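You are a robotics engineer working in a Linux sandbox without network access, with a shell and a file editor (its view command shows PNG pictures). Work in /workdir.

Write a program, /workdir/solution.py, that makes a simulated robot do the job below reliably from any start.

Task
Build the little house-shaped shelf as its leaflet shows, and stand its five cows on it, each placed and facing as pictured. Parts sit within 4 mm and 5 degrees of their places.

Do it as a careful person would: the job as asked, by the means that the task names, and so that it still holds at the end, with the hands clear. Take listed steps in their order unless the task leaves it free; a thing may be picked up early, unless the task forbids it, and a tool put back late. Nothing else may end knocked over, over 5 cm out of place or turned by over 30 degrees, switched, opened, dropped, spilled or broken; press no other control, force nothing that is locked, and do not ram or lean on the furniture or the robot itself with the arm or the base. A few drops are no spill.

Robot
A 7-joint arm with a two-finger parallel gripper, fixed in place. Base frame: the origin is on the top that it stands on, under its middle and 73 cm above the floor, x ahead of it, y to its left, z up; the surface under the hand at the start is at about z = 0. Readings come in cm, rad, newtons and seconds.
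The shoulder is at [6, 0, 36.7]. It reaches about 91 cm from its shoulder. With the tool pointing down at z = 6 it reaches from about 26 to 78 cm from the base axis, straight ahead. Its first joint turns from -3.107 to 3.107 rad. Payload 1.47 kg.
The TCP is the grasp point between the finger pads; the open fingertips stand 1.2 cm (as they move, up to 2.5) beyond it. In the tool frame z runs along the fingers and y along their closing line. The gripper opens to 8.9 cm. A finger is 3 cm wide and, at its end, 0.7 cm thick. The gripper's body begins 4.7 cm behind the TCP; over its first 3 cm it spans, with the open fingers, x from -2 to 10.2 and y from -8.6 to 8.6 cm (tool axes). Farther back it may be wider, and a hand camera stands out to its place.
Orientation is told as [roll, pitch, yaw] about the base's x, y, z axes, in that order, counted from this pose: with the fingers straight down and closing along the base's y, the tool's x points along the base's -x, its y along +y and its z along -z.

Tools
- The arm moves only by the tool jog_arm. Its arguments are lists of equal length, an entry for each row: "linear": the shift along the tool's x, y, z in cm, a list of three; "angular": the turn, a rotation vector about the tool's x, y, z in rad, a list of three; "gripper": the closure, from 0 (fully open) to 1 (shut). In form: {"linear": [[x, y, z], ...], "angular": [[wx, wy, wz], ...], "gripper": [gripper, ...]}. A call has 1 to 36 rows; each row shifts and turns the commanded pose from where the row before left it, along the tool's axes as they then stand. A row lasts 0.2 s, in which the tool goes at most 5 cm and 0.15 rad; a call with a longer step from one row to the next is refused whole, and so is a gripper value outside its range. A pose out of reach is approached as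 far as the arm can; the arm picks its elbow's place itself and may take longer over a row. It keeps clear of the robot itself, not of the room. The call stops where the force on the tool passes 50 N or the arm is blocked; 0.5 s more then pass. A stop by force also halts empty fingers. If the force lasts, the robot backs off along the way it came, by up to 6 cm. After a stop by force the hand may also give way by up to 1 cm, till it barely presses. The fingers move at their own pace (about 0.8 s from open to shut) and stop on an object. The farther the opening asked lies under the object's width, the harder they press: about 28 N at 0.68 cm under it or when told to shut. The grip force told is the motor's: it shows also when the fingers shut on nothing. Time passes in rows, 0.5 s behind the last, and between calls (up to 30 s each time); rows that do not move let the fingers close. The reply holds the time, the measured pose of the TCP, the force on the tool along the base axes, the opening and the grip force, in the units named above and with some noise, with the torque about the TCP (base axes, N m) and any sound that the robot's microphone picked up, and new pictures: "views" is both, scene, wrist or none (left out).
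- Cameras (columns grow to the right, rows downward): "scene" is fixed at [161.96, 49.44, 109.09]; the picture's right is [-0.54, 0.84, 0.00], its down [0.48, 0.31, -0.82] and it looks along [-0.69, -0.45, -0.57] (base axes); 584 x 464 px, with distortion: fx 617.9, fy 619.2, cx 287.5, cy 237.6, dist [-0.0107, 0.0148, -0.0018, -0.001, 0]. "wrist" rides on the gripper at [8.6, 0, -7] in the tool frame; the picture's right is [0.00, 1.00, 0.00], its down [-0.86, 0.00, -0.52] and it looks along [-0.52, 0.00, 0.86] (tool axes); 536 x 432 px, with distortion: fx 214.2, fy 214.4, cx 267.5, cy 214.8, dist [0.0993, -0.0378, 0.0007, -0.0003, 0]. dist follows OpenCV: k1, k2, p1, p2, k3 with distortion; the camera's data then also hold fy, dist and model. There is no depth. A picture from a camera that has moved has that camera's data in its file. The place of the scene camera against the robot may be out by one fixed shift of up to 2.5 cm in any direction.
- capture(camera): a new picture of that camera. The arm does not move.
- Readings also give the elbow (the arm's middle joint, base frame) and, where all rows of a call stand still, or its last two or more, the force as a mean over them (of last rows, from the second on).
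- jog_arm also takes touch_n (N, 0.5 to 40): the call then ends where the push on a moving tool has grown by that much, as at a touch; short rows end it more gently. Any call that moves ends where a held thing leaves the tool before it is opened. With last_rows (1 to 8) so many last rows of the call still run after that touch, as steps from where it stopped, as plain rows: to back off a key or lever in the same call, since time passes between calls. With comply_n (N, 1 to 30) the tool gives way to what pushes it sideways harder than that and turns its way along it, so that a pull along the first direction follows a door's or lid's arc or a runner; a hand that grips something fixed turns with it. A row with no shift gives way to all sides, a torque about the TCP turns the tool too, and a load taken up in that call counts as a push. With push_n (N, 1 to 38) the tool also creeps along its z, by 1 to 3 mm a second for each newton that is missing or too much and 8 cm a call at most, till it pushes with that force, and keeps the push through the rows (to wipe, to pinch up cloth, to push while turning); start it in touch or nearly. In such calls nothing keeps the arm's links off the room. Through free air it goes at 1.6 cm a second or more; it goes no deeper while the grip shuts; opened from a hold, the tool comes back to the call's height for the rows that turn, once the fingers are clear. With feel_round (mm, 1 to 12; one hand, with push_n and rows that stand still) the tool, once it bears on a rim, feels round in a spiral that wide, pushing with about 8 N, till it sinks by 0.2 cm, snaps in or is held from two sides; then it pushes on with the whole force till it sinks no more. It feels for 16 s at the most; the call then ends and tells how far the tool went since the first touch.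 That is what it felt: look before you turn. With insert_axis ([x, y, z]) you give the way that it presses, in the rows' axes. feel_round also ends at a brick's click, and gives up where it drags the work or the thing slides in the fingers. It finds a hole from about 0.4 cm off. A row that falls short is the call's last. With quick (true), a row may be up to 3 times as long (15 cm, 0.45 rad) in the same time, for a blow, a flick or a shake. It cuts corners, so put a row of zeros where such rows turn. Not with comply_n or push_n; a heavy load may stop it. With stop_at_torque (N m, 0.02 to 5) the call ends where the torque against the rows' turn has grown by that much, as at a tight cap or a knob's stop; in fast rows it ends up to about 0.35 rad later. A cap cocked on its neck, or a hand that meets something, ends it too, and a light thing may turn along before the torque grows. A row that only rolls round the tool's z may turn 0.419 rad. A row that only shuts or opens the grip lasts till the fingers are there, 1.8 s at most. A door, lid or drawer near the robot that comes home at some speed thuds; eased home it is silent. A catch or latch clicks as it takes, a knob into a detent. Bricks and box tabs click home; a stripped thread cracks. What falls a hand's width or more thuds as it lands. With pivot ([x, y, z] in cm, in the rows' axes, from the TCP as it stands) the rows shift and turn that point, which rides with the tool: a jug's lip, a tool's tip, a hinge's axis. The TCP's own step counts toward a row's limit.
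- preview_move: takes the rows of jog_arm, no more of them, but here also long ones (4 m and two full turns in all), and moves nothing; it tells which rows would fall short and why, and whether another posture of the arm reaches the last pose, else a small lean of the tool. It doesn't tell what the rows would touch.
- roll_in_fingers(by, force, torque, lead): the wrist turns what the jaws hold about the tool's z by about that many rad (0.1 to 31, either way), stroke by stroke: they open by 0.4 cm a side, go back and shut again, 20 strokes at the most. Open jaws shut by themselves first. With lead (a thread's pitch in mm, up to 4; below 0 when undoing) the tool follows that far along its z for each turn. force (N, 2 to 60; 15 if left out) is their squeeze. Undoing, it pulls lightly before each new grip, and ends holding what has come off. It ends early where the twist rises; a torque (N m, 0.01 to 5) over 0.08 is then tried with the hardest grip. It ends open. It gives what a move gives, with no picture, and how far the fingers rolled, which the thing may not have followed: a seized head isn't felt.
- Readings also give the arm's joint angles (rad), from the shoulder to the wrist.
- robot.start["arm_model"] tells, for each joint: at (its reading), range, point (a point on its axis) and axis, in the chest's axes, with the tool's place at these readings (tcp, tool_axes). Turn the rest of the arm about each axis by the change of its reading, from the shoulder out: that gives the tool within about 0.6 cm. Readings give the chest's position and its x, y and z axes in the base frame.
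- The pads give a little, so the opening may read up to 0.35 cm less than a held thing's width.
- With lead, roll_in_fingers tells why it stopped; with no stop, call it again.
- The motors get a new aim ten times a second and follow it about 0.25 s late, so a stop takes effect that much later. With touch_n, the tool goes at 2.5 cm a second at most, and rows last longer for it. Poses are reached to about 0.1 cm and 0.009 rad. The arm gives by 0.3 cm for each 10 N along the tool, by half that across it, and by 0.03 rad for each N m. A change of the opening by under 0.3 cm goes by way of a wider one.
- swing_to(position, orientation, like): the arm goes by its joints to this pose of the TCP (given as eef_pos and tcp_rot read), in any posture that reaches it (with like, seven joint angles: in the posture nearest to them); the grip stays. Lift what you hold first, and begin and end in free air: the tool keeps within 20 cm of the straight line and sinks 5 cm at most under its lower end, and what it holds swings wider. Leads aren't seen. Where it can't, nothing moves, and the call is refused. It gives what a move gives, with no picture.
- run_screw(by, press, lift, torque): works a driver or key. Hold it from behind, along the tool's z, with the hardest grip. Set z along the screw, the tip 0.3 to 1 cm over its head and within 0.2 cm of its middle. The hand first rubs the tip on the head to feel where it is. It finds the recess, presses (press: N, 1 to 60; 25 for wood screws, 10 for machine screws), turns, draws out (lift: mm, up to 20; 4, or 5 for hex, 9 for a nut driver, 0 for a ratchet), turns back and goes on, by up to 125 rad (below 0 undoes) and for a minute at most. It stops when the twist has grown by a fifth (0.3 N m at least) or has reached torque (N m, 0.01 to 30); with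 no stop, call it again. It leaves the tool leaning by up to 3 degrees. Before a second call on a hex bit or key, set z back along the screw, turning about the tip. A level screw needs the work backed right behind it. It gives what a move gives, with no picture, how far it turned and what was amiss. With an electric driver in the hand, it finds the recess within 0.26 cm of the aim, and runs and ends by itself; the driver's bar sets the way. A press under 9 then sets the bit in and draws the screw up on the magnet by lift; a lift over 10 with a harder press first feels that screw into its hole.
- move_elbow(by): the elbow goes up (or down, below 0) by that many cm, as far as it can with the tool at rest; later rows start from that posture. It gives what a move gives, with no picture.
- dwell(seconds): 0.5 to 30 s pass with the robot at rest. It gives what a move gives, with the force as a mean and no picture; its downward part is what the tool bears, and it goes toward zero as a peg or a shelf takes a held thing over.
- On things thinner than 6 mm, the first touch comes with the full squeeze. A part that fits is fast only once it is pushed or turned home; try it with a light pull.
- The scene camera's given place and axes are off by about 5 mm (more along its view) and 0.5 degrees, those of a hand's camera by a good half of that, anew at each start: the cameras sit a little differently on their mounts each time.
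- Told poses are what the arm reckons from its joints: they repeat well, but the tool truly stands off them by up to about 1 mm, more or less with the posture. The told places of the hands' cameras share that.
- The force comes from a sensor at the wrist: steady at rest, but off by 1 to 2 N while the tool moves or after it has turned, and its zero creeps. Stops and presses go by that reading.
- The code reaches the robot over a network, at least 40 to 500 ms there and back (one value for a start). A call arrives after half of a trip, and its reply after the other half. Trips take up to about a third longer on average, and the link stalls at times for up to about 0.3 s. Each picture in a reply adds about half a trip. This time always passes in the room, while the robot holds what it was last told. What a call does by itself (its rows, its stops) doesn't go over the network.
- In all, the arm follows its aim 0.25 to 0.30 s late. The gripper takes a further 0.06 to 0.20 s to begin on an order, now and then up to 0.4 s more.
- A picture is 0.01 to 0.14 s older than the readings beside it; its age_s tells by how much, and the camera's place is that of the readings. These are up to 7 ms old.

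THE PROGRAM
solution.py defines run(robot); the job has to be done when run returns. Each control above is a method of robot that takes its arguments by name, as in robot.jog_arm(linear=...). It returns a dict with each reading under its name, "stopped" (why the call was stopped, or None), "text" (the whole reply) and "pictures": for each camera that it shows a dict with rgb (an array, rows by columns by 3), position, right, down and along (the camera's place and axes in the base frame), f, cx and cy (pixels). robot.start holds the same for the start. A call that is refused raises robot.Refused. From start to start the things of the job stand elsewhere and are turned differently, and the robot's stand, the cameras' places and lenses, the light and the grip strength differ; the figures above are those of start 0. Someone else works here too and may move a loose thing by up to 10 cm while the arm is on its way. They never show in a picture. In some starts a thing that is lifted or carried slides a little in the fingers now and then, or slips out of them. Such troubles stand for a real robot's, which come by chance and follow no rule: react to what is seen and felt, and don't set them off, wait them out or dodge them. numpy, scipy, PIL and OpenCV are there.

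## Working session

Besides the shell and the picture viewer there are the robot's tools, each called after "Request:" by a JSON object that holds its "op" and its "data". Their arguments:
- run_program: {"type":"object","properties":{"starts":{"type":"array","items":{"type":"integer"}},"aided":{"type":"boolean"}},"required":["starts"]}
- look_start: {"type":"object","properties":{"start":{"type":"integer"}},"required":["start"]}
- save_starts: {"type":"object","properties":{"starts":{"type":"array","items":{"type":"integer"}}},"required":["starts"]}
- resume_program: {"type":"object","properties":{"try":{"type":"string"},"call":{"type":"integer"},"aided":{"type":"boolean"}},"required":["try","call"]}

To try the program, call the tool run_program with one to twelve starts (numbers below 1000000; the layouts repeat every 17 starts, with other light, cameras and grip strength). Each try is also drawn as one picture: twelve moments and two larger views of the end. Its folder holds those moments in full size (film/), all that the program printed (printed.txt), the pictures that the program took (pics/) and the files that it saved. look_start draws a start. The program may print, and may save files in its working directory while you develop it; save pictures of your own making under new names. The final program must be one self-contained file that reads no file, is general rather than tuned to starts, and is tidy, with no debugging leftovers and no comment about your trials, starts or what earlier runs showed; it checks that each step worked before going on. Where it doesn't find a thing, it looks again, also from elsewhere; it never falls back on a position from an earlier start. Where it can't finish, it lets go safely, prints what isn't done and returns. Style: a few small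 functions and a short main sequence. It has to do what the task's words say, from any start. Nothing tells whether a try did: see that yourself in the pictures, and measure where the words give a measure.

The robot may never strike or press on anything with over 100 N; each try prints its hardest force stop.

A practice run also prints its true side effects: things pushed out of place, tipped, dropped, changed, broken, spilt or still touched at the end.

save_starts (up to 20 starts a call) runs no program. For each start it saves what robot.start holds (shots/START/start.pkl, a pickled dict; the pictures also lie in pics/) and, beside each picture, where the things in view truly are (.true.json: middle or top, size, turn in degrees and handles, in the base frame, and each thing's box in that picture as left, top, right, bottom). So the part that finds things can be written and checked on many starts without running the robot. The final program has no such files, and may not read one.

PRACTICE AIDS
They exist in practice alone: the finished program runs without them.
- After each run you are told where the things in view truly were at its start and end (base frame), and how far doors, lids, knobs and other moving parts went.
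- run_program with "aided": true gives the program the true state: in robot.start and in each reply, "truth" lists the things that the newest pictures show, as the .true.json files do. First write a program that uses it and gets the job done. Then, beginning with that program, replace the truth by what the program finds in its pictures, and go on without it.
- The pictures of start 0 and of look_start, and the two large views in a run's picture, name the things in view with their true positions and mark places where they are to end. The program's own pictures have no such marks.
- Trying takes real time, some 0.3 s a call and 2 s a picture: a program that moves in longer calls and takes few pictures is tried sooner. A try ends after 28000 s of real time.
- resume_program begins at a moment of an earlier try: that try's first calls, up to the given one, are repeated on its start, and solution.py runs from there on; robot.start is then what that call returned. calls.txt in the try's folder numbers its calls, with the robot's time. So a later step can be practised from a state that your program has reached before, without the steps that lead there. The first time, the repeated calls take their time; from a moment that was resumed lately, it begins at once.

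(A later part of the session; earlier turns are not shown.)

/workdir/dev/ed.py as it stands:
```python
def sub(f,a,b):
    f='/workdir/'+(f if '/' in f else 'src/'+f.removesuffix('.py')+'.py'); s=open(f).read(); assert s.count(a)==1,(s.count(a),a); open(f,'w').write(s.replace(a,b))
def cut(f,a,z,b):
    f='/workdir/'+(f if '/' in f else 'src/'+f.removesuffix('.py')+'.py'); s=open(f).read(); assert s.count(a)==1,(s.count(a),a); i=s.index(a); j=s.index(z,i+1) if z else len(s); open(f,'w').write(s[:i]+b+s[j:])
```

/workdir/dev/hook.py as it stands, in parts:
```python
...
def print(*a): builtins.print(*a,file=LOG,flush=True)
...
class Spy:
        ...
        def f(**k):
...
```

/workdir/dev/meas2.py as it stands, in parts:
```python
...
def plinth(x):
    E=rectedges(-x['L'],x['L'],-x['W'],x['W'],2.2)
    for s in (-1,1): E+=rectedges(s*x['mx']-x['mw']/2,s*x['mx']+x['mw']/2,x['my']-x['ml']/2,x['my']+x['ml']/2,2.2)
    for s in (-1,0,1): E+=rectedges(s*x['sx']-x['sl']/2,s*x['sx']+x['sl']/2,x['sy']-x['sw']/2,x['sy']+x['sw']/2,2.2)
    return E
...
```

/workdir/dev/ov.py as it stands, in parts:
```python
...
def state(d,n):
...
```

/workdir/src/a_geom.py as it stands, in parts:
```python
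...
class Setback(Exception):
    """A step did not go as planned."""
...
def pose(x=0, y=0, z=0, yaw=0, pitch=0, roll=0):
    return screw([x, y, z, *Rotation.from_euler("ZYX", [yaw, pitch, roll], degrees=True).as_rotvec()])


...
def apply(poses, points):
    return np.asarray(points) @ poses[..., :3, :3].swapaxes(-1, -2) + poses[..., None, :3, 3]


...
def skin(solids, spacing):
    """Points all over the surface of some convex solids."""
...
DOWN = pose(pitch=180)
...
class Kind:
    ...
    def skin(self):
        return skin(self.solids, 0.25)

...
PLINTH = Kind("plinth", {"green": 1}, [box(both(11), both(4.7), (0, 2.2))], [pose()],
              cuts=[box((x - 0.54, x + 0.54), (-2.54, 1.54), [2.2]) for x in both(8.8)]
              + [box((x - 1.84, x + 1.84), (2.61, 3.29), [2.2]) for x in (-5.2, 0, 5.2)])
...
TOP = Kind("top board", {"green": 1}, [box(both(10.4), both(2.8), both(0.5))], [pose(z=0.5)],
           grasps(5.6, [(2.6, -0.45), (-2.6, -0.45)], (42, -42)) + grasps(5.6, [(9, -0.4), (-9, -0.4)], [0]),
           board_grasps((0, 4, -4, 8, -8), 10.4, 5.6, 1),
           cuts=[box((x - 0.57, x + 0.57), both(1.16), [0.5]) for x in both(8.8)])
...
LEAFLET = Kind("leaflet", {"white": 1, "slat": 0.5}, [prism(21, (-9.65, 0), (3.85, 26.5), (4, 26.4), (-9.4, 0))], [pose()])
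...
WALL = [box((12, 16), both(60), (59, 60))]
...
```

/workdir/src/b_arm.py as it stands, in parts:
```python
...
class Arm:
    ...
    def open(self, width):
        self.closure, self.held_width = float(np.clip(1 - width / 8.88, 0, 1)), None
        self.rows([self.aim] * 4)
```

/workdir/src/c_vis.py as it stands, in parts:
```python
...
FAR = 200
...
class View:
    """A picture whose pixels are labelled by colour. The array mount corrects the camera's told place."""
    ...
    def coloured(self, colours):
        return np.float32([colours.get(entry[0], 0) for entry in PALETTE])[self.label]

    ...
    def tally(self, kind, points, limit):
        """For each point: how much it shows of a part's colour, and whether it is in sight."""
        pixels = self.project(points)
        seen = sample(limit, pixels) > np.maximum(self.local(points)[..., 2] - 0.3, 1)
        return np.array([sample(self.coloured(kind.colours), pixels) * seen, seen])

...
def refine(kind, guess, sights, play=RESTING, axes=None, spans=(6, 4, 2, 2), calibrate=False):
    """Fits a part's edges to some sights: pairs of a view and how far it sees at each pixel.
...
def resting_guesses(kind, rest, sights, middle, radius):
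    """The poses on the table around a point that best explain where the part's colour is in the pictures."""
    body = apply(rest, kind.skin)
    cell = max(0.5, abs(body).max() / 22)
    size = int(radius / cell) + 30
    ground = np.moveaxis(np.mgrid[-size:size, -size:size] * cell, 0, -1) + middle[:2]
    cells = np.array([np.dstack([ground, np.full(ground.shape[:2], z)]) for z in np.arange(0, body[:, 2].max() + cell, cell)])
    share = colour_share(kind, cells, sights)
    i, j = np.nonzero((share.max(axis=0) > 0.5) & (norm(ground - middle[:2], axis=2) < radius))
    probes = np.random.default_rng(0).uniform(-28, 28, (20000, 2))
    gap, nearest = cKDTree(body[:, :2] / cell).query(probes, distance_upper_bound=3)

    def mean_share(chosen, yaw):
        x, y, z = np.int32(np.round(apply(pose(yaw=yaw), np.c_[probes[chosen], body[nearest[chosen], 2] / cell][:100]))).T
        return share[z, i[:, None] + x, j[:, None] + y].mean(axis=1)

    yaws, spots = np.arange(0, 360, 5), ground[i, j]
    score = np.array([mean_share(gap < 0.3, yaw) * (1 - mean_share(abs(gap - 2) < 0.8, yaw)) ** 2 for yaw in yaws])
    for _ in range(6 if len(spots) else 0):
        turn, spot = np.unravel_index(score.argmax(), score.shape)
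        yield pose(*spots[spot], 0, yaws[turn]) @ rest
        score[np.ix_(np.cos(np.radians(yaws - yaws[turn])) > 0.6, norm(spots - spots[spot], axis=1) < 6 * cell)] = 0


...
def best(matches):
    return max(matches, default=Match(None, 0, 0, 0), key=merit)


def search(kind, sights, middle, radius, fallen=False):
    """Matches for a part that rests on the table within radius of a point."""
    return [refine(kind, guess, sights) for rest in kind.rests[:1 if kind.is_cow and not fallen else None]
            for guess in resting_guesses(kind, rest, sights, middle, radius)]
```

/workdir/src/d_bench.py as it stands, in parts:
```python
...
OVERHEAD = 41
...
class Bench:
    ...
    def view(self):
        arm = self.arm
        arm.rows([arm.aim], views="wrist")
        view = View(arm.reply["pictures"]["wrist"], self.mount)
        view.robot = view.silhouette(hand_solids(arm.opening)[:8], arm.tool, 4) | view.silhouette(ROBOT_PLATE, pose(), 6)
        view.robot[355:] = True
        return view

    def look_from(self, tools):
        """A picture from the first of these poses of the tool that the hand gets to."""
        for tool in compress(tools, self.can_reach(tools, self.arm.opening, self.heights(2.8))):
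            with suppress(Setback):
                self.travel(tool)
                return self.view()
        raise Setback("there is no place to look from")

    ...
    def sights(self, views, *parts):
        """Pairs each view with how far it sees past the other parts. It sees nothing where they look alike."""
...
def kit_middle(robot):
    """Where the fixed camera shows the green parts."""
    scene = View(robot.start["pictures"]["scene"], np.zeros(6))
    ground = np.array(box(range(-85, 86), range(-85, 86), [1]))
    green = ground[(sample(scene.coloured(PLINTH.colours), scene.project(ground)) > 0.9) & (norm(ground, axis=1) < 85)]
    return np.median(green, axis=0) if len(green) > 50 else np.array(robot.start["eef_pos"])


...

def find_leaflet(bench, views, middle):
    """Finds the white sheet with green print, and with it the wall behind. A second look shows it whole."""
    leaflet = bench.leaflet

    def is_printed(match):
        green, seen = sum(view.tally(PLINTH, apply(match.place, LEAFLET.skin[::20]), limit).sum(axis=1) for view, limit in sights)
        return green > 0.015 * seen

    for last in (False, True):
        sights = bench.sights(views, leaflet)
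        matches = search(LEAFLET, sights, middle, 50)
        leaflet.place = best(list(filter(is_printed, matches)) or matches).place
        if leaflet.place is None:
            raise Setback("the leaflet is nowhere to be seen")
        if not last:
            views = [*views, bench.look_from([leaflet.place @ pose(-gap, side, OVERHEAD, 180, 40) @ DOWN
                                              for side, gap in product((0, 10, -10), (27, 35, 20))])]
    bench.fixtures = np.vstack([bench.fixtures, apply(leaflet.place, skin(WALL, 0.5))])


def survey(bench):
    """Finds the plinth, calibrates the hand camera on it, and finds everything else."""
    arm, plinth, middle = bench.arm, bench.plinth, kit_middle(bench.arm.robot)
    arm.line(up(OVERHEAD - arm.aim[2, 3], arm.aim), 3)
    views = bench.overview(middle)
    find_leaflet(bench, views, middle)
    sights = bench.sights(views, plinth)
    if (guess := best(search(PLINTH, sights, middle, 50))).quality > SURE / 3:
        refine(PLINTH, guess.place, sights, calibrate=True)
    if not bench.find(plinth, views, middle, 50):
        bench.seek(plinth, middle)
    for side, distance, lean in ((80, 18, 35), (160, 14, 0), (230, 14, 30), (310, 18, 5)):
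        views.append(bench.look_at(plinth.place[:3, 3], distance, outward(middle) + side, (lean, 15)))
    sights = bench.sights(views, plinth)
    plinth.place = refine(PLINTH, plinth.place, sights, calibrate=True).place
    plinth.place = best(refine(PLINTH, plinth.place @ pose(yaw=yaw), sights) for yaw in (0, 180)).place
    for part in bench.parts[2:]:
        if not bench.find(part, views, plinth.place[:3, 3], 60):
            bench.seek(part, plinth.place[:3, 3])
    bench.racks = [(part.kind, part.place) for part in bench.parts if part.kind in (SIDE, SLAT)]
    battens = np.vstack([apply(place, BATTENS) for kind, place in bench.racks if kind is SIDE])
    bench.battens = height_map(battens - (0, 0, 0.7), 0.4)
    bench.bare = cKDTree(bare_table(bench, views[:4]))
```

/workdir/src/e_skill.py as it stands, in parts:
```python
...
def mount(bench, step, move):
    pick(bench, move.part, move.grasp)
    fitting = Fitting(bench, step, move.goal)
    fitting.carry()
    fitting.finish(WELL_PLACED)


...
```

View /workdir/v/a.png

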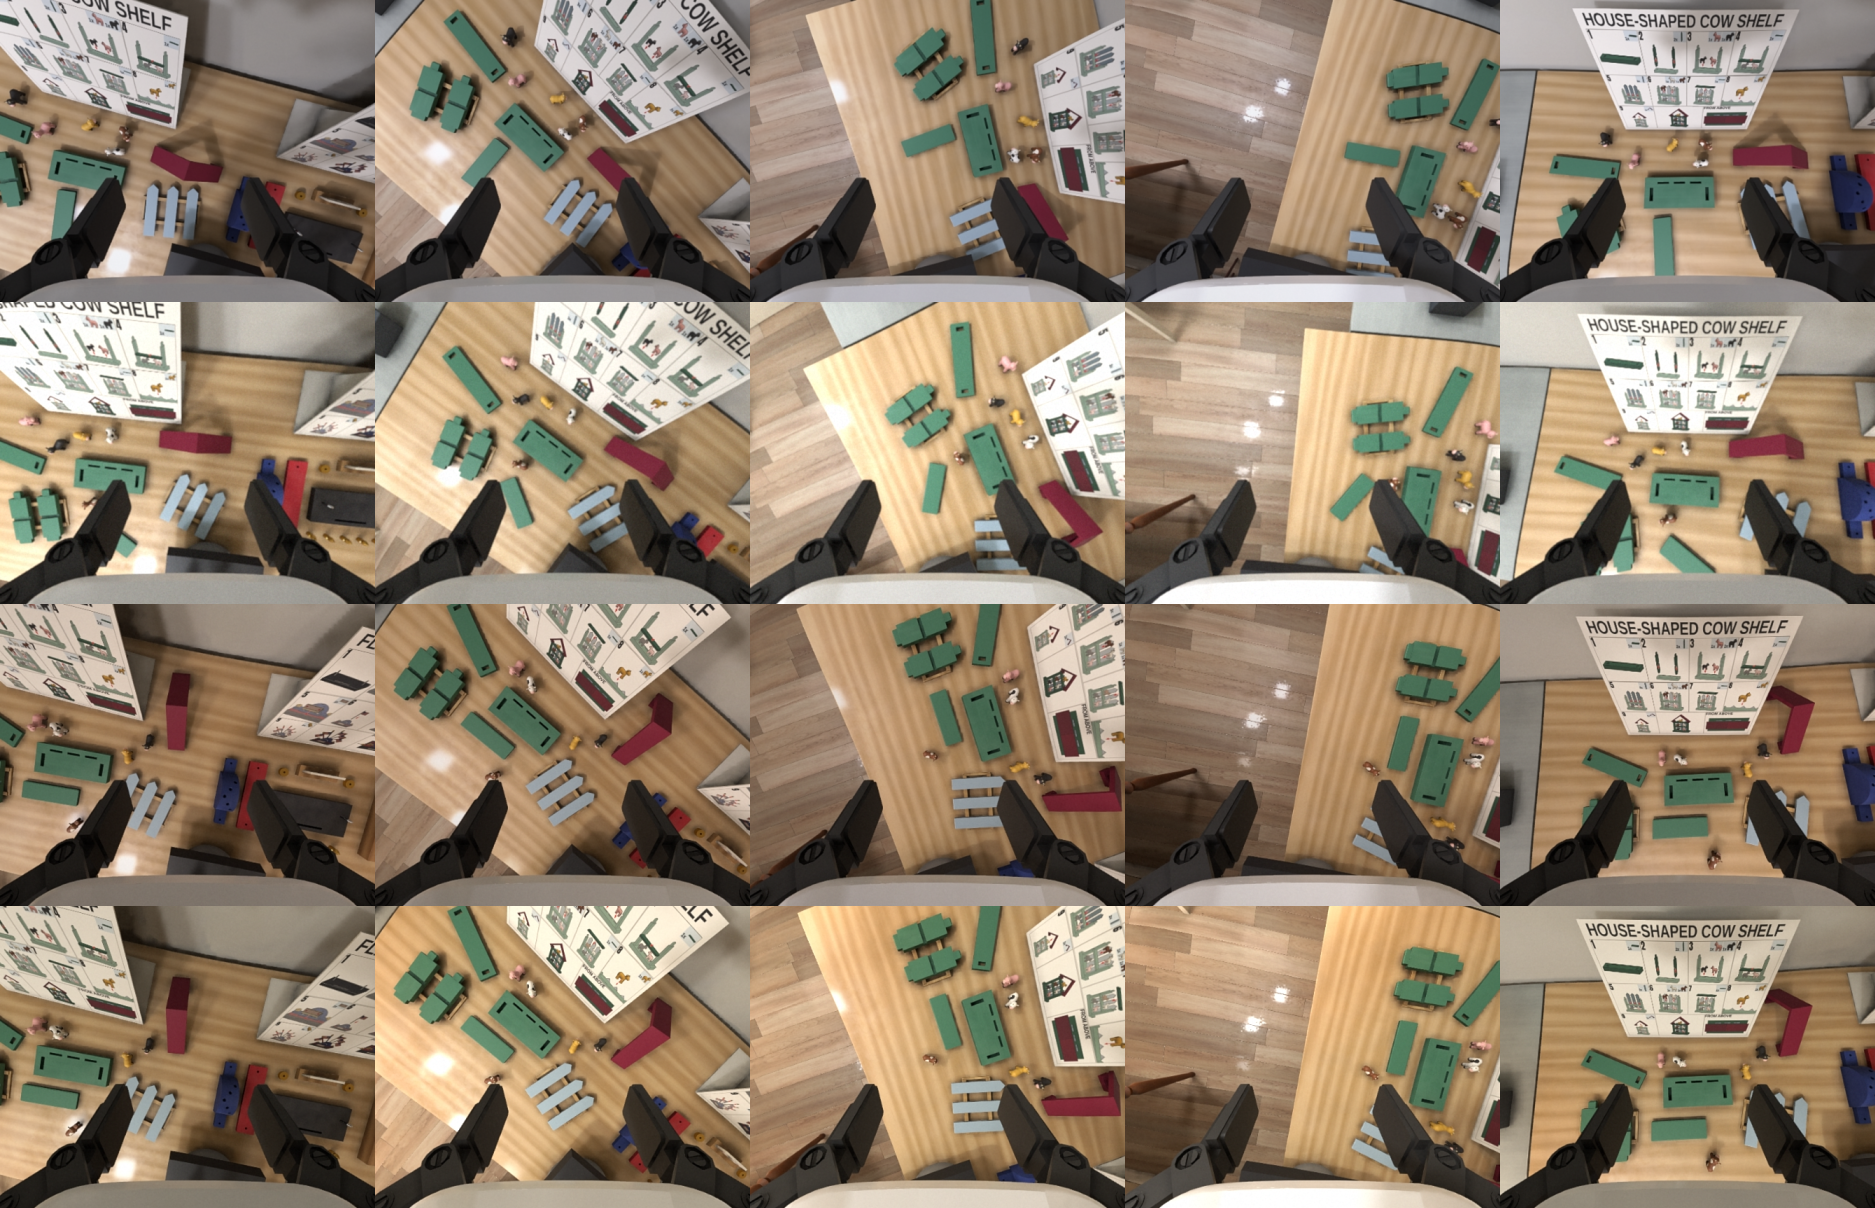

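```bash
cd /workdir && cat > dev/tl.py <<'E'
# leaflet search offline
import sys,time; A=sys.argv[1:]; __name__='x'
exec(open('dev/ov.py').read())
import json
TR={0:(32.9,-60.8),1:(35.1,-60.3),2:(40.2,-54.9),3:(43.7,-53.9),4:(55.7,-52.0),5:(48.7,-61.5),6:(34.1,-61.3),7:(58.1,-29.1),8:(34.8,-61.3),9:(60.9,-39.5),10:(40.6,-55.9),11:(39.5,60.9),12:(50.4,-60.0),13:(71.0,15.1),14:(38.4,-56.1),15:(54.2,-60.5),16:(43.1,-56.2)}
def load(d,k=5):
    ns=[f[-7:-4] for f in sorted(glob.glob(d+'/r[0-9][0-9][0-9].pkl'))][:k]; b,_=state(d,ns[0]); b.arm.rows=lambda *a,**k:None; V=[]
    for n in ns: b.arm.reply=pickle.load(open(f'{d}/r{n}.pkl','rb'))[0]; V.append(b.view())
    pic=json.load(open(d+'/pics/000_scene.json')); pic['rgb']=cv2.imread(d+'/pics/000_scene.png')[...,::-1]
    class R: start={'pictures':{'scene':pic}}
    b.mount[:]=0
    for p in b.parts: p.place=None
    return b,V,View(pic,np.zeros(6)),kit_middle(R)
def sh(m,t): return '(%.1f %.1f %.0f q%.2f v%.2f)'%(*(m.place[:2,3]-t),np.degrees(np.arctan2(m.place[1,0],m.place[0,0])),m.quality,m.in_view)
if __name__=='x' and A and A[0]!='-':
  for d in A:
    b,V,sc,mid=load(d); t=TR[int(d.split('start')[1])%17]
    def printed(match,sights):
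        green, seen = sum(view.tally(PLINTH, apply(match.place, LEAFLET.skin[::20]), limit).sum(axis=1) for view, limit in sights)
        return green/seen
    s4=b.sights(V[:4],b.leaflet); s5=b.sights(V,b.leaflet)
    ms=sorted(search(LEAFLET,s4,mid,50),key=merit)[::-1]
    print(d[5:],*[sh(m,t)+'g%.3f'%printed(m,s4) for m in ms[:3]])
    m0=best([m for m in ms if printed(m,s4)>.015] or ms); t0=time.time()
    ms=sorted([refine(LEAFLET,m0.place@pose(x,y),s5,spans=(12,8,4,2)) for x,y in product((-4,0,4),(-6,0,6))],key=merit)[::-1]
    print('   local',*[sh(m,t) for m in ms[:9:2]],'%.0fs'%(time.time()-t0),flush=True)
E
python dev/tl.py runs/024_*
```

```text
024_start117 (2.2 81.1 90 q0.43 v0.74)g0.000 (8.7 81.2 90 q0.42 v0.74)g0.000 (0.0 -0.3 -88 q0.46 v0.52)g0.018
   local (0.1 -0.1 -88 q0.52 v1.00) (7.5 0.1 -88 q0.25 v1.00) (-5.3 -0.3 -88 q0.20 v1.00) (-4.8 -5.2 -85 q0.14 v0.75) (-6.2 4.5 -84 q0.06 v1.00) 2s
024_start45 (-0.4 -0.0 90 q0.40 v0.67)g0.015 (-14.7 1.7 79 q0.21 v0.65)g0.011 (6.1 0.4 92 q0.22 v0.58)g0.012
   local (3.6 -6.3 57 q0.14 v1.00) (-6.0 0.4 57 q0.12 v1.00) (-0.4 -8.3 56 q0.09 v1.00) (-1.4 -13.3 49 q0.08 v1.00) (-10.6 -5.6 50 q0.06 v1.00) 2s
024_start47 (-0.2 0.1 45 q0.79 v0.71)g0.022 (4.8 -4.9 45 q0.50 v0.63)g0.018 (-5.4 5.4 45 q0.41 v0.78)g0.016
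   local (-0.2 0.0 45 q0.72 v1.00) (5.2 -5.4 45 q0.50 v1.00) (1.9 5.3 45 q0.26 v0.70) (0.2 8.2 46 q0.17 v0.69) (-7.3 0.1 44 q0.06 v1.00) 2s
024_start52 (0.2 -0.4 -88 q0.50 v0.65)g0.012 (11.2 -0.4 -90 q0.29 v0.59)g0.007 (-13.8 -4.7 -75 q0.23 v0.65)g0.012
   local (0.1 -0.4 -89 q0.50 v1.00) (1.8 -4.5 -83 q0.32 v0.85) (-6.1 -0.5 -89 q0.19 v1.00) (-5.7 -5.5 -84 q0.17 v0.77) (-6.0 3.3 -87 q0.10 v1.00) 2s
024_start55 (0.1 -0.2 -90 q0.87 v0.61)g0.013 (-4.4 78.0 90 q0.40 v0.77)g0.000 (3.3 77.9 90 q0.39 v0.73)g0.000
   local (-7.1 -2.6 -51 q0.14 v0.70) (0.9 4.1 -52 q0.11 v0.70) (-2.9 10.9 -51 q0.09 v1.00) (-13.7 2.2 -51 q0.07 v1.00) (-7.8 7.0 -51 q0.06 v1.00) 2s
024_start58 (-0.1 0.2 -0 q0.59 v0.88)g0.017 (-8.9 59.9 90 q0.38 v0.76)g0.000 (-0.1 7.7 -0 q0.29 v0.94)g0.013
   local (-0.1 0.2 -0 q0.60 v1.00) (-0.1 -5.3 -0 q0.37 v1.00) (4.3 1.6 1 q0.28 v0.79) (5.1 3.9 -1 q0.20 v0.79) (-4.8 6.5 0 q0.10 v1.00) 2s
024_start60 (-0.3 0.1 0 q0.75 v0.72)g0.023 (-0.3 -8.9 0 q0.48 v0.59)g0.020 (1.5 10.3 -16 q0.18 v0.78)g0.018
   local (-0.3 0.1 -0 q0.70 v1.00) (-0.3 -6.5 -0 q0.54 v1.00) (4.9 1.9 1 q0.31 v0.70) (5.0 5.3 1 q0.15 v0.69) (-4.0 6.9 1 q0.09 v1.00) 2s
024_start63 (-0.1 -0.3 -93 q0.69 v0.56)g0.018 (3.0 80.5 90 q0.28 v0.76)g0.000 (10.9 80.4 90 q0.26 v0.72)g0.000
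   local (-0.1 -0.3 -93 q0.69 v1.00) (5.7 -0.6 -94 q0.38 v1.00) (-3.5 -6.1 -93 q0.28 v0.69) (5.0 -6.4 -92 q0.20 v0.70) (6.6 1.9 -92 q0.07 v1.00) 2s
024_start84 (0.5 -0.1 -90 q0.81 v0.70)g0.016 (7.8 -0.2 -90 q0.49 v0.62)g0.013 (15.6 -0.2 -90 q0.55 v0.53)g0.006
   local (0.5 -0.2 -90 q0.59 v1.00) (6.3 -0.2 -90 q0.36 v1.00) (-6.1 -0.2 -90 q0.31 v1.00) (-4.6 -5.3 -87 q0.18 v0.70) (8.0 3.9 -92 q0.07 v1.00) 2s
024_start88 (0.2 0.2 -89 q0.46 v0.77)g0.014 (15.6 80.2 90 q0.39 v0.74)g0.000 (8.4 80.3 90 q0.37 v0.77)g0.000
   local (0.3 0.1 -89 q0.48 v1.00) (0.3 0.1 -89 q0.47 v1.00) (6.0 -4.1 -83 q0.22 v0.78) (7.6 0.2 -89 q0.17 v1.00) (6.8 4.4 -86 q0.08 v1.00) 2s
024_start90 (0.2 -0.3 -90 q0.90 v0.55)g0.017 (-7.3 -0.3 -90 q0.45 v0.63)g0.016 (11.1 82.3 90 q0.42 v0.74)g0.000
   local (0.2 -0.3 -90 q0.83 v1.00) (7.5 -0.4 -90 q0.57 v1.00) (-2.8 -6.3 -89 q0.29 v0.69) (6.2 -6.0 -88 q0.24 v0.69) (7.2 3.7 -88 q0.08 v1.00) 2s
024_start97 (0.1 -0.9 -93 q0.83 v0.55)g0.016 (15.4 80.2 90 q0.18 v0.71)g0.000 (9.1 80.1 90 q0.11 v0.72)g0.000
   local (0.1 -0.9 -93 q0.73 v1.00) (7.3 -1.3 -93 q0.50 v1.00) (-3.8 -6.7 -92 q0.31 v0.69) (-0.8 -5.7 -93 q0.23 v0.70) (6.2 3.7 -85 q0.05 v1.00) 2s
```

```bash
cd /workdir && cat > /tmp/t1.py <<'E'
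import sys; D=sys.argv[1:]; sys.argv=['x','-']
exec(open('dev/tl.py').read())
for d in D:
    b,V,sc,mid=load(d,4); t=TR[int(d.split('start')[1])%17]
    def printed(match,sights):
        green, seen = sum(view.tally(PLINTH, apply(match.place, LEAFLET.skin[::20]), limit).sum(axis=1) for view, limit in sights)
        return green/seen
    s4=b.sights(V[:4],b.leaflet)
    ms=sorted(search(LEAFLET,s4,mid,50),key=merit)[::-1]
    m0=best([m for m in ms if printed(m,s4)>.004] or ms)
    if norm(m0.place[:2,3]-t)>1.2: print(d[5:],sh(m0,t),'|',*[sh(m,t)+'g%.3f'%printed(m,s4) for m in ms],flush=True)
print('done',len(D))
E
(python /tmp/t1.py runs/019_* runs/020_* runs/021_start{5,6}* > /tmp/o1 &  python /tmp/t1.py runs/021_start{7,8}* runs/022_* runs/023_* > /tmp/o2; wait); cat /tmp/o1 /tmp/o2
```

```text
019_start39 (5.5 -0.5 -90 q0.61 v0.50) | (5.5 -0.5 -90 q0.61 v0.50)g0.013 (-1.6 -0.4 -90 q0.48 v0.57)g0.014 (-9.9 -0.3 -90 q0.38 v0.63)g0.012 (7.9 81.0 86 q0.18 v0.75)g0.000 (13.6 80.6 86 q0.14 v0.74)g0.000 (-5.5 6.7 -50 q0.07 v0.66)g0.063
020_start52 (15.7 -0.4 -89 q0.35 v0.54) | (15.7 -0.4 -89 q0.35 v0.54)g0.005 (0.4 -0.3 -89 q0.28 v0.66)g0.012 (-15.0 -4.2 -76 q0.19 v0.68)g0.012 (22.6 79.8 79 q0.16 v0.76)g0.000 (-6.7 -2.7 -70 q0.15 v0.62)g0.012 (9.4 -0.1 -89 q0.13 v0.62)g0.008
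done 32
022_start90 (-1.6 -0.3 -90 q0.49 v0.57) | (-1.6 -0.3 -90 q0.49 v0.57)g0.018 (9.6 82.3 90 q0.39 v0.74)g0.000 (-9.7 -0.3 -90 q0.38 v0.64)g0.015 (-0.3 82.4 90 q0.35 v0.81)g0.000 (14.1 79.3 102 q0.11 v0.72)g0.000 (-5.2 8.2 -49 q0.05 v0.67)g0.066
023_start97 (6.0 -1.2 -93 q0.54 v0.49) | (6.0 -1.2 -93 q0.54 v0.49)g0.016 (-3.0 -0.7 -94 q0.40 v0.59)g0.014 (17.9 80.2 90 q0.19 v0.68)g0.000 (10.7 80.2 90 q0.16 v0.73)g0.000 (-9.4 2.2 -66 q0.11 v0.63)g0.013 (-6.7 9.9 -30 q0.10 v0.79)g0.173
done 28
```

```bash
cd /workdir/dev && cat > p.py <<'E'
from ed import *
cut('d_bench','def find_leaflet','def survey','''def find_leaflet(bench, views, middle):
    """Finds the white sheet with green print, and with it the wall behind. A second look shows it whole."""
    leaflet, sights = bench.leaflet, bench.sights(views, bench.leaflet)

    def is_printed(match):
        green, seen = sum(view.tally(PLINTH, apply(match.place, LEAFLET.skin[::20]), limit).sum(axis=1) for view, limit in sights)
        return green > 0.004 * seen

    matches = search(LEAFLET, sights, middle, 50)
    leaflet.place = best(list(filter(is_printed, matches)) or matches).place
    if leaflet.place is None:
        raise Setback("the leaflet is nowhere to be seen")
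    with suppress(Setback):
        sights += bench.sights([bench.look_from([leaflet.place @ pose(-distance, side, OVERHEAD, 180, 40) @ DOWN
                                                 for side, distance in product((0, 10, -10), (27, 35, 20))])], leaflet)
    leaflet.place = best(refine(LEAFLET, leaflet.place @ pose(y=side), sights, spans=(12, 8, 4, 2)) for side in range(-16, 17, 4)).place
    bench.fixtures = np.vstack([bench.fixtures, apply(leaflet.place, skin(WALL, 0.5))])


''')
E
python p.py; cd ..; cat > /tmp/t2.py <<'E'
import sys; sys.argv=['x','-']
exec(open('dev/tl.py').read())
d='runs/024_start45'
ns=[f[-7:-4] for f in sorted(glob.glob(d+'/r[0-9][0-9][0-9].pkl'))]; print(ns)
b,_=state(d,ns[9]); b.arm.rows=lambda *a,**k:None; V=[]
for n in ns[:9]: b.arm.reply=pickle.load(open(f'{d}/r{n}.pkl','rb'))[0]; V.append(b.view())
top=b.parts[5]; print(top.kind.name, b.mount, [p.place is not None for p in b.parts], b.leaflet.place[:3,3])
s=b.sights(V,top)
for m in search(TOP,s,b.plinth.place[:3,3],60): print(sh(m,(0,0)),m.cuts)
m=refine(TOP,pose(-1.3,28,.5,90),s); print(sh(m,(0,0)),m.cuts)
for i in range(9):
    m=refine(TOP,pose(-1.3,28,.5,90),s[i:i+1]); print(i,sh(m,(0,0)),m.cuts)
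v=V[3]; im=v.picture['rgb'][...,::-1].copy(); lab=np.uint8(v.coloured(TOP.colours)*255); lab=np.dstack([lab,lab,np.uint8(s[3][1]<FAR)*255])
c=lambda a:cv2.resize(a[200:360,170:330],None,fx=4,fy=4,interpolation=cv2.INTER_NEAREST)
cv2.imwrite('v/a.png',np.hstack([c(im),c(lab)]))
E
rm -f v/a.png; python /tmp/t2.py
```

```text
['004', '006', '008', '010', '012', '015', '018', '022', '024', '029', '032', '035', '039', '042', '045', '048', '050', '052', '054', '057', '060', '063', '064']
top board [ 0.04623084 -0.50731454  0.45853472 -0.00350961  0.00241377  0.00145423] [True, True, True, True, True, False, False, False, False, False, False, False, False, False, False] [-1.51634875e+01  4.79840341e+01  6.10970497e-04]
(42.0 7.2 42 q0.58 v1.00) -0.24547101449275363
(44.7 9.6 -138 q0.43 v1.00) -0.24580536912751677
(42.0 7.2 -138 q0.58 v1.00) -0.24547101449275363
(44.7 9.6 42 q0.43 v1.00) -0.24580536912751677
(47.0 11.6 -138 q0.24 v1.00) -0.24567474048442905
(40.1 5.4 42 q0.29 v1.00) -0.24491869918699186
(-1.3 27.8 90 q0.93 v0.49) 0.5625
0 (-1.3 28.0 90 q0.00 v0.00) 0.0
1 (-1.3 28.0 90 q0.00 v0.00) 0.0
2 (-1.3 28.0 90 q0.89 v0.15) 0.0
3 (-1.4 27.8 89 q0.94 v0.48) 0.5526315789473685
4 (-1.2 28.0 91 q0.89 v0.10) 0.0
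5 (-1.3 28.0 90 q0.00 v0.00) 0.0
6 (-1.3 28.0 90 q0.00 v0.00) 0.0
7 (-1.3 28.0 90 q0.00 v0.00) 0.0
8 (-1.3 28.0 90 q0.00 v0.00) 0.0
```

View /workdir/v/a.png

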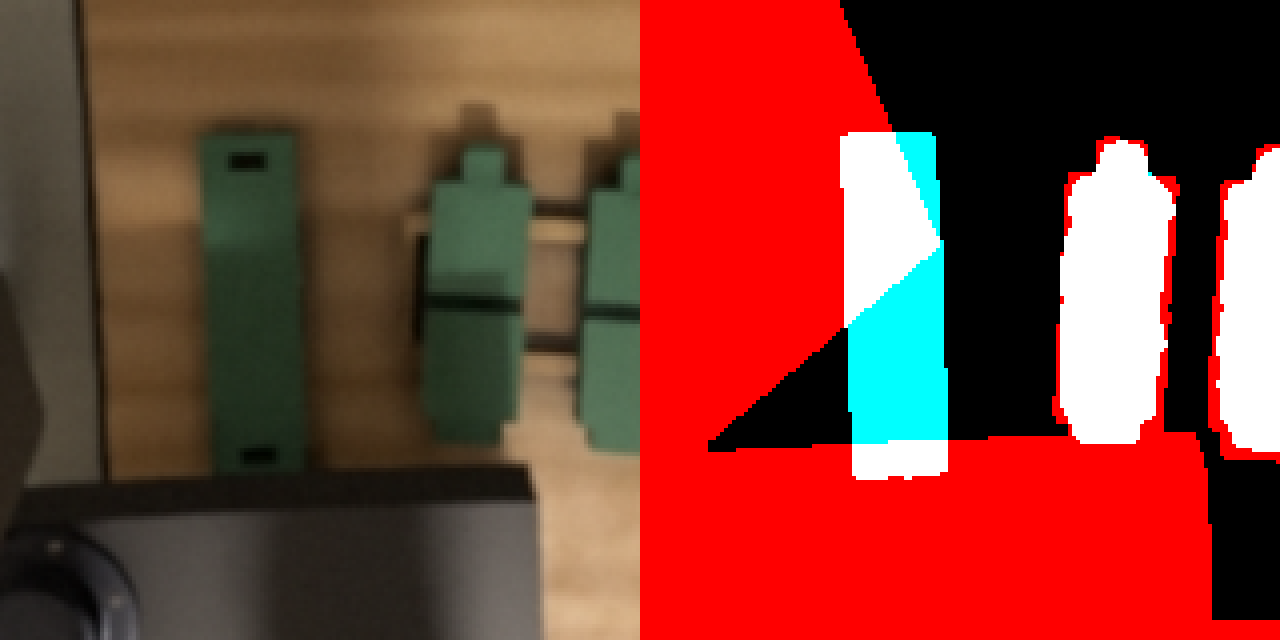

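```bash
cd /workdir/dev && cat > p.py <<'E'
from ed import *
sub('c_vis','for _ in range(6 if len(spots) else 0):','for _ in range(max(6, radius // 5) if len(spots) else 0):')
E
python p.py; cd ..; grep -n "search(\|\.find(" src/*.py | cut -c1-170; cat > /tmp/t2.py <<'E'
import sys; D=sys.argv[1:]; sys.argv=['x','-']
exec(open('dev/tl.py').read())
for d in D:
    ns=[f[-7:-4] for f in sorted(glob.glob(d+'/r[0-9][0-9][0-9].pkl'))]
    b,V,sc,mid=load(d,9); t=TR[int(d.split('start')[1])%17]
    b.look_from=lambda tools:V[4]; t0=time.time()
    find_leaflet(b,V[:4],mid); print(d,np.round(b.leaflet.place[:2,3]-t,1),'%.0fs'%(time.time()-t0),flush=True)
    if d.endswith('45'):
        c,_=state(d,ns[9]); b.mount[:]=c.mount
        for i in (0,2,3,4): b.parts[i].place=c.parts[i].place
        for m in search(TOP,b.sights(V,b.parts[5]),b.plinth.place[:3,3],60): print(sh(m,(0,0)),round(m.cuts,2))
E
python /tmp/t2.py runs/024_*
```

```text
src/c_vis.py:226:def search(kind, sights, middle, radius, fallen=False):
src/d_bench.py:196:        match, known = best(search(kind, sights, middle, radius, fallen)), [part.place] * (part.place is not None)
src/d_bench.py:247:                    self.find(part, [view], part.place[:3, 3], 12)
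src/d_bench.py:254:            if self.find(part, [*close, *views], middle, 10, part is not self.plinth):
src/d_bench.py:258:            hint = best(match for match in search(*self.quarry(part, seen), tried[0], 25 * min(len(tried), 3), True)
src/d_bench.py:272:        if not self.follow_plinth(views) and not self.find(self.plinth, views, self.plinth.place[:3, 3], 20):
src/d_bench.py:314:    matches = search(LEAFLET, sights, middle, 50)
src/d_bench.py:332:    if (guess := best(search(PLINTH, sights, middle, 50))).quality > SURE / 3:
src/d_bench.py:334:    if not bench.find(plinth, views, middle, 50):
src/d_bench.py:342:        if not bench.find(part, views, plinth.place[:3, 3], 60):
src/e_skill.py:11:    part.astray = not bench.find(part, [view], planned[:3, 3], 12) or not near(planned, part.place, 1, 10)
src/e_skill.py:102:    part.astray = not bench.find(part, [bench.view()], place[:3, 3], 8) or not near(place, part.place, 1.5, 20)
runs/024_start117 [ 0.1 -0.1] 3s
runs/024_start45 [-0.4  0.1] 3s
(42.0 7.2 42 q0.56 v1.00) -0.25
(44.7 9.6 -138 q0.41 v1.00) -0.25
(-1.3 30.1 -90 q0.33 v0.90) -0.13
(42.0 7.2 -138 q0.58 v1.00) -0.25
(44.7 9.6 42 q0.42 v1.00) -0.25
(-1.3 27.8 90 q0.95 v0.72) 0.62
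(-1.3 27.8 -90 q0.95 v0.72) 0.62
(-1.3 30.1 90 q0.33 v0.90) -0.13
(46.9 11.5 -138 q0.22 v1.00) -0.25
(39.9 5.2 42 q0.28 v1.00) -0.24
(-1.3 33.4 -90 q0.11 v1.00) -0.24
(50.0 14.3 -138 q0.12 v1.00) -0.25
runs/024_start47 [-0.2  0. ] 3s
runs/024_start52 [ 0.1 -0.4] 3s
runs/024_start55 [ 0.  -0.2] 3s
runs/024_start58 [-0.1  0.2] 3s
runs/024_start60 [-0.3  0.1] 3s
runs/024_start63 [-0.1 -0.3] 3s
runs/024_start84 [ 0.5 -0.2] 3s
runs/024_start88 [0.3 0.1] 4s
runs/024_start90 [ 0.2 -0.3] 3s
runs/024_start97 [ 0.1 -0.9] 3s
```

```bash
cd /workdir && cat src/d_plan.py
```

```text
# ---------------------------------------------------------------- planning

PLAY_AT_PICKING, PLAY_AT_RELEASE = 1.2, 0.5
ROOMY, TIGHT = 1.2, 0.4

# Where the hand has too little room, a cow is let go tilted on two hooves. It turns a little as it rights itself.
COW_TILTS = [pose(-0.06, 0.04 - 0.46 * sign, -1.92, -1.8 * sign, roll=13 * sign) @ pose(0, 0.56 * sign, 1.92) for sign in (0, 1, -1)]

Approach = namedtuple("Approach", "grasp risk blockers")
Move = namedtuple("Move", "action part grasp goal")


def gap(some, others):
    """How far apart two sets of points are, seen from above."""
    return cKDTree(some[::5, :2]).query(others[::5, :2], distance_upper_bound=5)[0].min()


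def room_in_house(bench, tool, width):
    """How far the opened hand, at this pose in the plinth's frame, stays from what is built so far."""
    house = np.vstack([PLINTH.skin] + [apply(member.home, member.kind.skin) for member in bench.house()])
    return room(tool, width + PLAY_AT_RELEASE, house)


def ways_to_mount(bench, step):
    """For each grasp with which the hand fits into the house as it now stands, the home to take the part to."""
    ways = [(grasp, home) for grasp, home in product(step.kind.firm, step.homes[0] @ COW_TILTS if step.kind.is_cow else step.homes)
            if room_in_house(bench, home @ grasp.tool, grasp.width) > step.fit.room]
    heights = bench.heights(1, [bench.plinth, *bench.house()])
    for shift in (pose(), pose(*step.fit.lead_in)):
        tools = [bench.plinth.place @ shift @ home @ grasp.tool for grasp, home in ways]
        ways = list(compress(ways, bench.can_reach(tools, 6, heights)))
    return dict(reversed(ways))


def takes(bench, options, places, heights, play=PLAY_AT_PICKING):
    """For each of these grasps and each place of a part, whether the hand gets there with its camera high enough to see."""
    tools = np.reshape([place @ grasp.tool for grasp, place in product(options, places)], (-1, 4, 4))
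    good = bench.can_reach(tools, np.repeat([grasp.width + play for grasp in options], len(places)), heights) & (tools[:, 2, 0] > -0.45)
    return good.reshape(len(options), len(places))


def parking_places(bench, part, rests=None):
    """Free places on the battens and on the table where a part can be put down, the best first."""
    things = bench.things([part])
    places = [place @ pose(yaw=yaw) for (kind, place), yaw in product(bench.racks, (0, 180))
              if kind is part.kind and gap(apply(place, kind.skin), things) > 0.8]
    taken = cKDTree(np.vstack([things] + [apply(place, kind.skin) for kind, place in bench.racks])[::3, :2])
    spots = np.array([spot for spot in bench.bare.data[::7] if 26 < norm(spot) < 74])
    spots = spots[np.argsort(0.05 * norm(spots - part.place[:2, 3], axis=1) - np.minimum(taken.query(spots)[0], 12))]
    spots = np.delete(spots, cKDTree(spots).query_pairs(2, output_type="ndarray")[:, 1], axis=0)

    def is_free(place):
        points = apply(place, part.kind.skin[::20])[:, :2]
        return bench.bare.query(points)[0].max() < 1.5 and taken.query(points, distance_upper_bound=3)[0].min() > 2.2

    for rest in rests or part.kind.rests:
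        if apply(rest, part.kind.skin)[:, 2].min() < 0.5:
            places += islice(filter(is_free, (pose(*spot, 0, yaw) @ rest for spot, yaw in product(spots[:60], range(0, 360, 30)))), 200)
    return places


def parking_move(bench, part, options, places):
    """A move that takes the part, with one of the grasps, to the first of the places that the hand gets to; or None."""
    for margin in (ROOMY, TIGHT):
        heights = bench.heights(margin, [part])
        for grasp in options:
            for place in compress(places, takes(bench, [grasp], places, heights, PLAY_AT_RELEASE)[0]):
                return Move(put_aside, part, grasp, place)
    return None


def tipping_move(bench, part, options):
    """A move that sets the part on open table, as near to lying as one of the grasps allows; or None."""
    for share in (0.2, 0.4, 0.6, 1):
        turns = [Rotation.align_vectors([rest[2, :3]], [part.place[2, :3]])[0].as_rotvec() for rest in part.kind.rests]
        tipped = [rest @ screw([0, 0, 0, *share * turn]) for rest, turn in zip(part.kind.rests, turns)]
        rests = [up(-apply(rest, part.kind.skin)[:, 2].min(), rest) for rest in tipped]
        if move := parking_move(bench, part, options, parking_places(bench, part, rests)):
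            return move
    return None


def approaches(bench, part, failed):
    """The grasps that only loose parts could hinder, with their risk and the parts in their way; the safest first."""
    loose = [other for other in bench.loose() if other is not part and near(part.place, other.place, 35, 181)]
    maps = {other: height_map(other.points, TIGHT) for other in loose}
    on_top = [other for other in loose if other.place[2, 3] > part.place[2, 3] and gap(part.points, other.points) < 0.05]
    options, roomy, ways = [grasp for grasp in part.kind.grasps if failed[grasp] < 3], bench.heights(ROOMY, [part]), []
    for grasp in compress(options, takes(bench, options, [part.place], bench.heights(TIGHT, bench.loose()))):
        tool, hand = part.place @ grasp.tool, hand_skin(grasp.width + PLAY_AT_PICKING)
        blockers = [other for other in loose if other in on_top or not above(maps[other], tool, hand)]
        ways.append(Approach(grasp, grasp.doubt + 0.5 * int(failed[grasp]) + 0.4 * (not above(roomy, tool, hand)) + len(blockers), blockers))
    return sorted(ways, key=lambda way: way.risk)


def clear_away(bench, part, hand, failed, depth=2):
    """A move that helps to get a part out of the way of the hand, given as points; or None."""
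    hand = hand[hand[:, 2] < part.points[:, 2].max() + 2]
    places = [place for place in parking_places(bench, part) if gap(hand, apply(place, part.kind.probes)) > 4]
    for grasp, _, blockers in approaches(bench, part, failed)[:12]:
        move = parking_move(bench, part, [grasp], places)
        if move and blockers:
            move = depth and clear_away(bench, blockers[0], np.vstack([hand, hand_at(part, grasp)]), failed, depth - 1)
        if move:
            return move
    return None


def dragging_move(bench, part):
    """A move that draws a lying part, under the shut fingertips, toward open table and into easy reach; or None."""
    heights, tops = bench.heights(TIGHT, [part]), height_map(part.points, 0.45)
    others = cKDTree(bench.things([part])[::3, :2])

    def trouble(shift):
        points = apply(shift @ part.place, part.kind.probes)[:, :2]
        return (np.maximum(0, 3 - others.query(points)[0]) ** 2 + 0.2 * np.maximum(0, abs(norm(points, axis=1) - 50) - 15)).mean()

    shifts = sorted((level_shift(length, yaw) for yaw, length in product(range(0, 360, 20), (4, 8))), key=trouble)
    spots = [(*spot[:2], tops[cells(spot)]) for spot in apply(part.place, box((0, 3, -3, 6, -6), (0, 1.5, -1.5), [0]))]
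    leans = [grasp.tool for lean in (0, 30, 50, 40) for grasp in grasps(0, [(0, 0.1)], [lean])]
    leans += [grasp.tool for grasp in grasps(0, [(0, 0.4)], [0], (45, 60), pose(yaw=90))]
    for spot in [spot for spot in spots if 0 < spot[2] < 6]:
        tools = np.array([pose(*spot, outward(spot) + 180 + side) @ lean for lean, side in product(leans, (0, 45, -45, 90, -90, 30, -30, 15, -15))])
        tools = tools[bench.can_reach(tools, 0, heights)]
        for shift in shifts[:6]:
            for tool in tools[bench.can_reach(shift @ tools, 0, heights)]:
                return Move(drag, part, Grasp(inv(part.place) @ tool, 0, 0), shift @ part.place)
    return None


def hand_at(part, grasp):
    return apply(part.place @ grasp.tool, hand_skin(grasp.width))


def correcting_move(bench, step, part, failed, doubt=0.3, clearance=0.15):
    """A move that takes a part again which is nearly in its place, or partly pushed in; or None."""
    local = inv(bench.plinth.place) @ part.place
    for home in step.homes:
        *across, along = (local - home)[:3, 3] @ step.fit.axes[:3, :3]
        if norm(across) < 1.5 and abs(along) < step.fit.depth + 0.5 and near(home, local, 9, 20):
            options = [grasp for grasp in (part.kind.grasps if part.kind.is_cow else part.kind.firm)
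                       if failed[grasp] < 2 and grasp.doubt < doubt
                       and all(room_in_house(bench, place @ grasp.tool, grasp.width) > clearance for place in (local, home))]
            for grasp in compress(options, takes(bench, options, [part.place], bench.heights(1, [part, bench.plinth, *bench.house()]))):
                return Move(correct, part, grasp, home)
    return None


def plan(bench, step, failed):
    """The next move toward a step, or None if it needs none. What lies loose on the plinth is seen to first."""
    parts = [part for part in bench.loose() if part.kind is step.kind]
    for part in bench.loose():
        if gap(part.points, bench.plinth.points) < 0.2:
            if part in parts:
                if (move := correcting_move(bench, step, part, failed)) or bench.is_home(part, BARELY_PLACED):
                    return move
                return correcting_move(bench, step, part, failed, 0.7, 0) or fetching_move(bench, step, [part], failed)
            if move := clear_away(bench, part, bench.plinth.points, failed):
                return move
    return fetching_move(bench, step, parts, failed)


def fetching_move(bench, step, parts, failed):
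    """A move with which one of the parts goes home, or to where it is easier to take, or one in its way is put aside."""
    ways = ways_to_mount(bench, step)

    @cache
    def handy_places(part, stops):
        """Where to put the part down, so that it gets home with so many stops on the way."""
        places, heights, onward = parking_places(bench, part), bench.heights(ROOMY, [part]), list(ways)
        if stops > 1:
            onward = takes(bench, part.kind.grasps, handy_places(part, 1)[:30], heights, PLAY_AT_RELEASE).any(axis=1)
            onward = list(compress(part.kind.grasps, onward))
        return list(compress(places, takes(bench, [grasp for grasp in onward if failed[grasp] < 2], places, heights).any(axis=0)))

    options = [(risk + 0.9 * stops + 1e-4 * step.kind.grasps.index(grasp), part, grasp, blockers, stops)
               for part in parts for grasp, risk, blockers in approaches(bench, part, failed) for stops in ((0,) if grasp in ways else (1, 2))]
    for _, part, grasp, blockers, stops in sorted(options, key=lambda option: option[0]):
        move = parking_move(bench, part, [grasp], handy_places(part, stops)) if stops else Move(mount, part, grasp, ways[grasp])
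        if move and blockers:
            move = clear_away(bench, blockers[0], hand_at(part, grasp), failed)
        if move:
            return move
    for part in parts if ways else ():
        free = [way.grasp for way in approaches(bench, part, failed) if not way.blockers]
        if move := tipping_move(bench, part, free[:10]) or dragging_move(bench, part):
            return move
        part.astray = True
    raise Setback(f"the hand cannot get at the {step.kind.name}")
```

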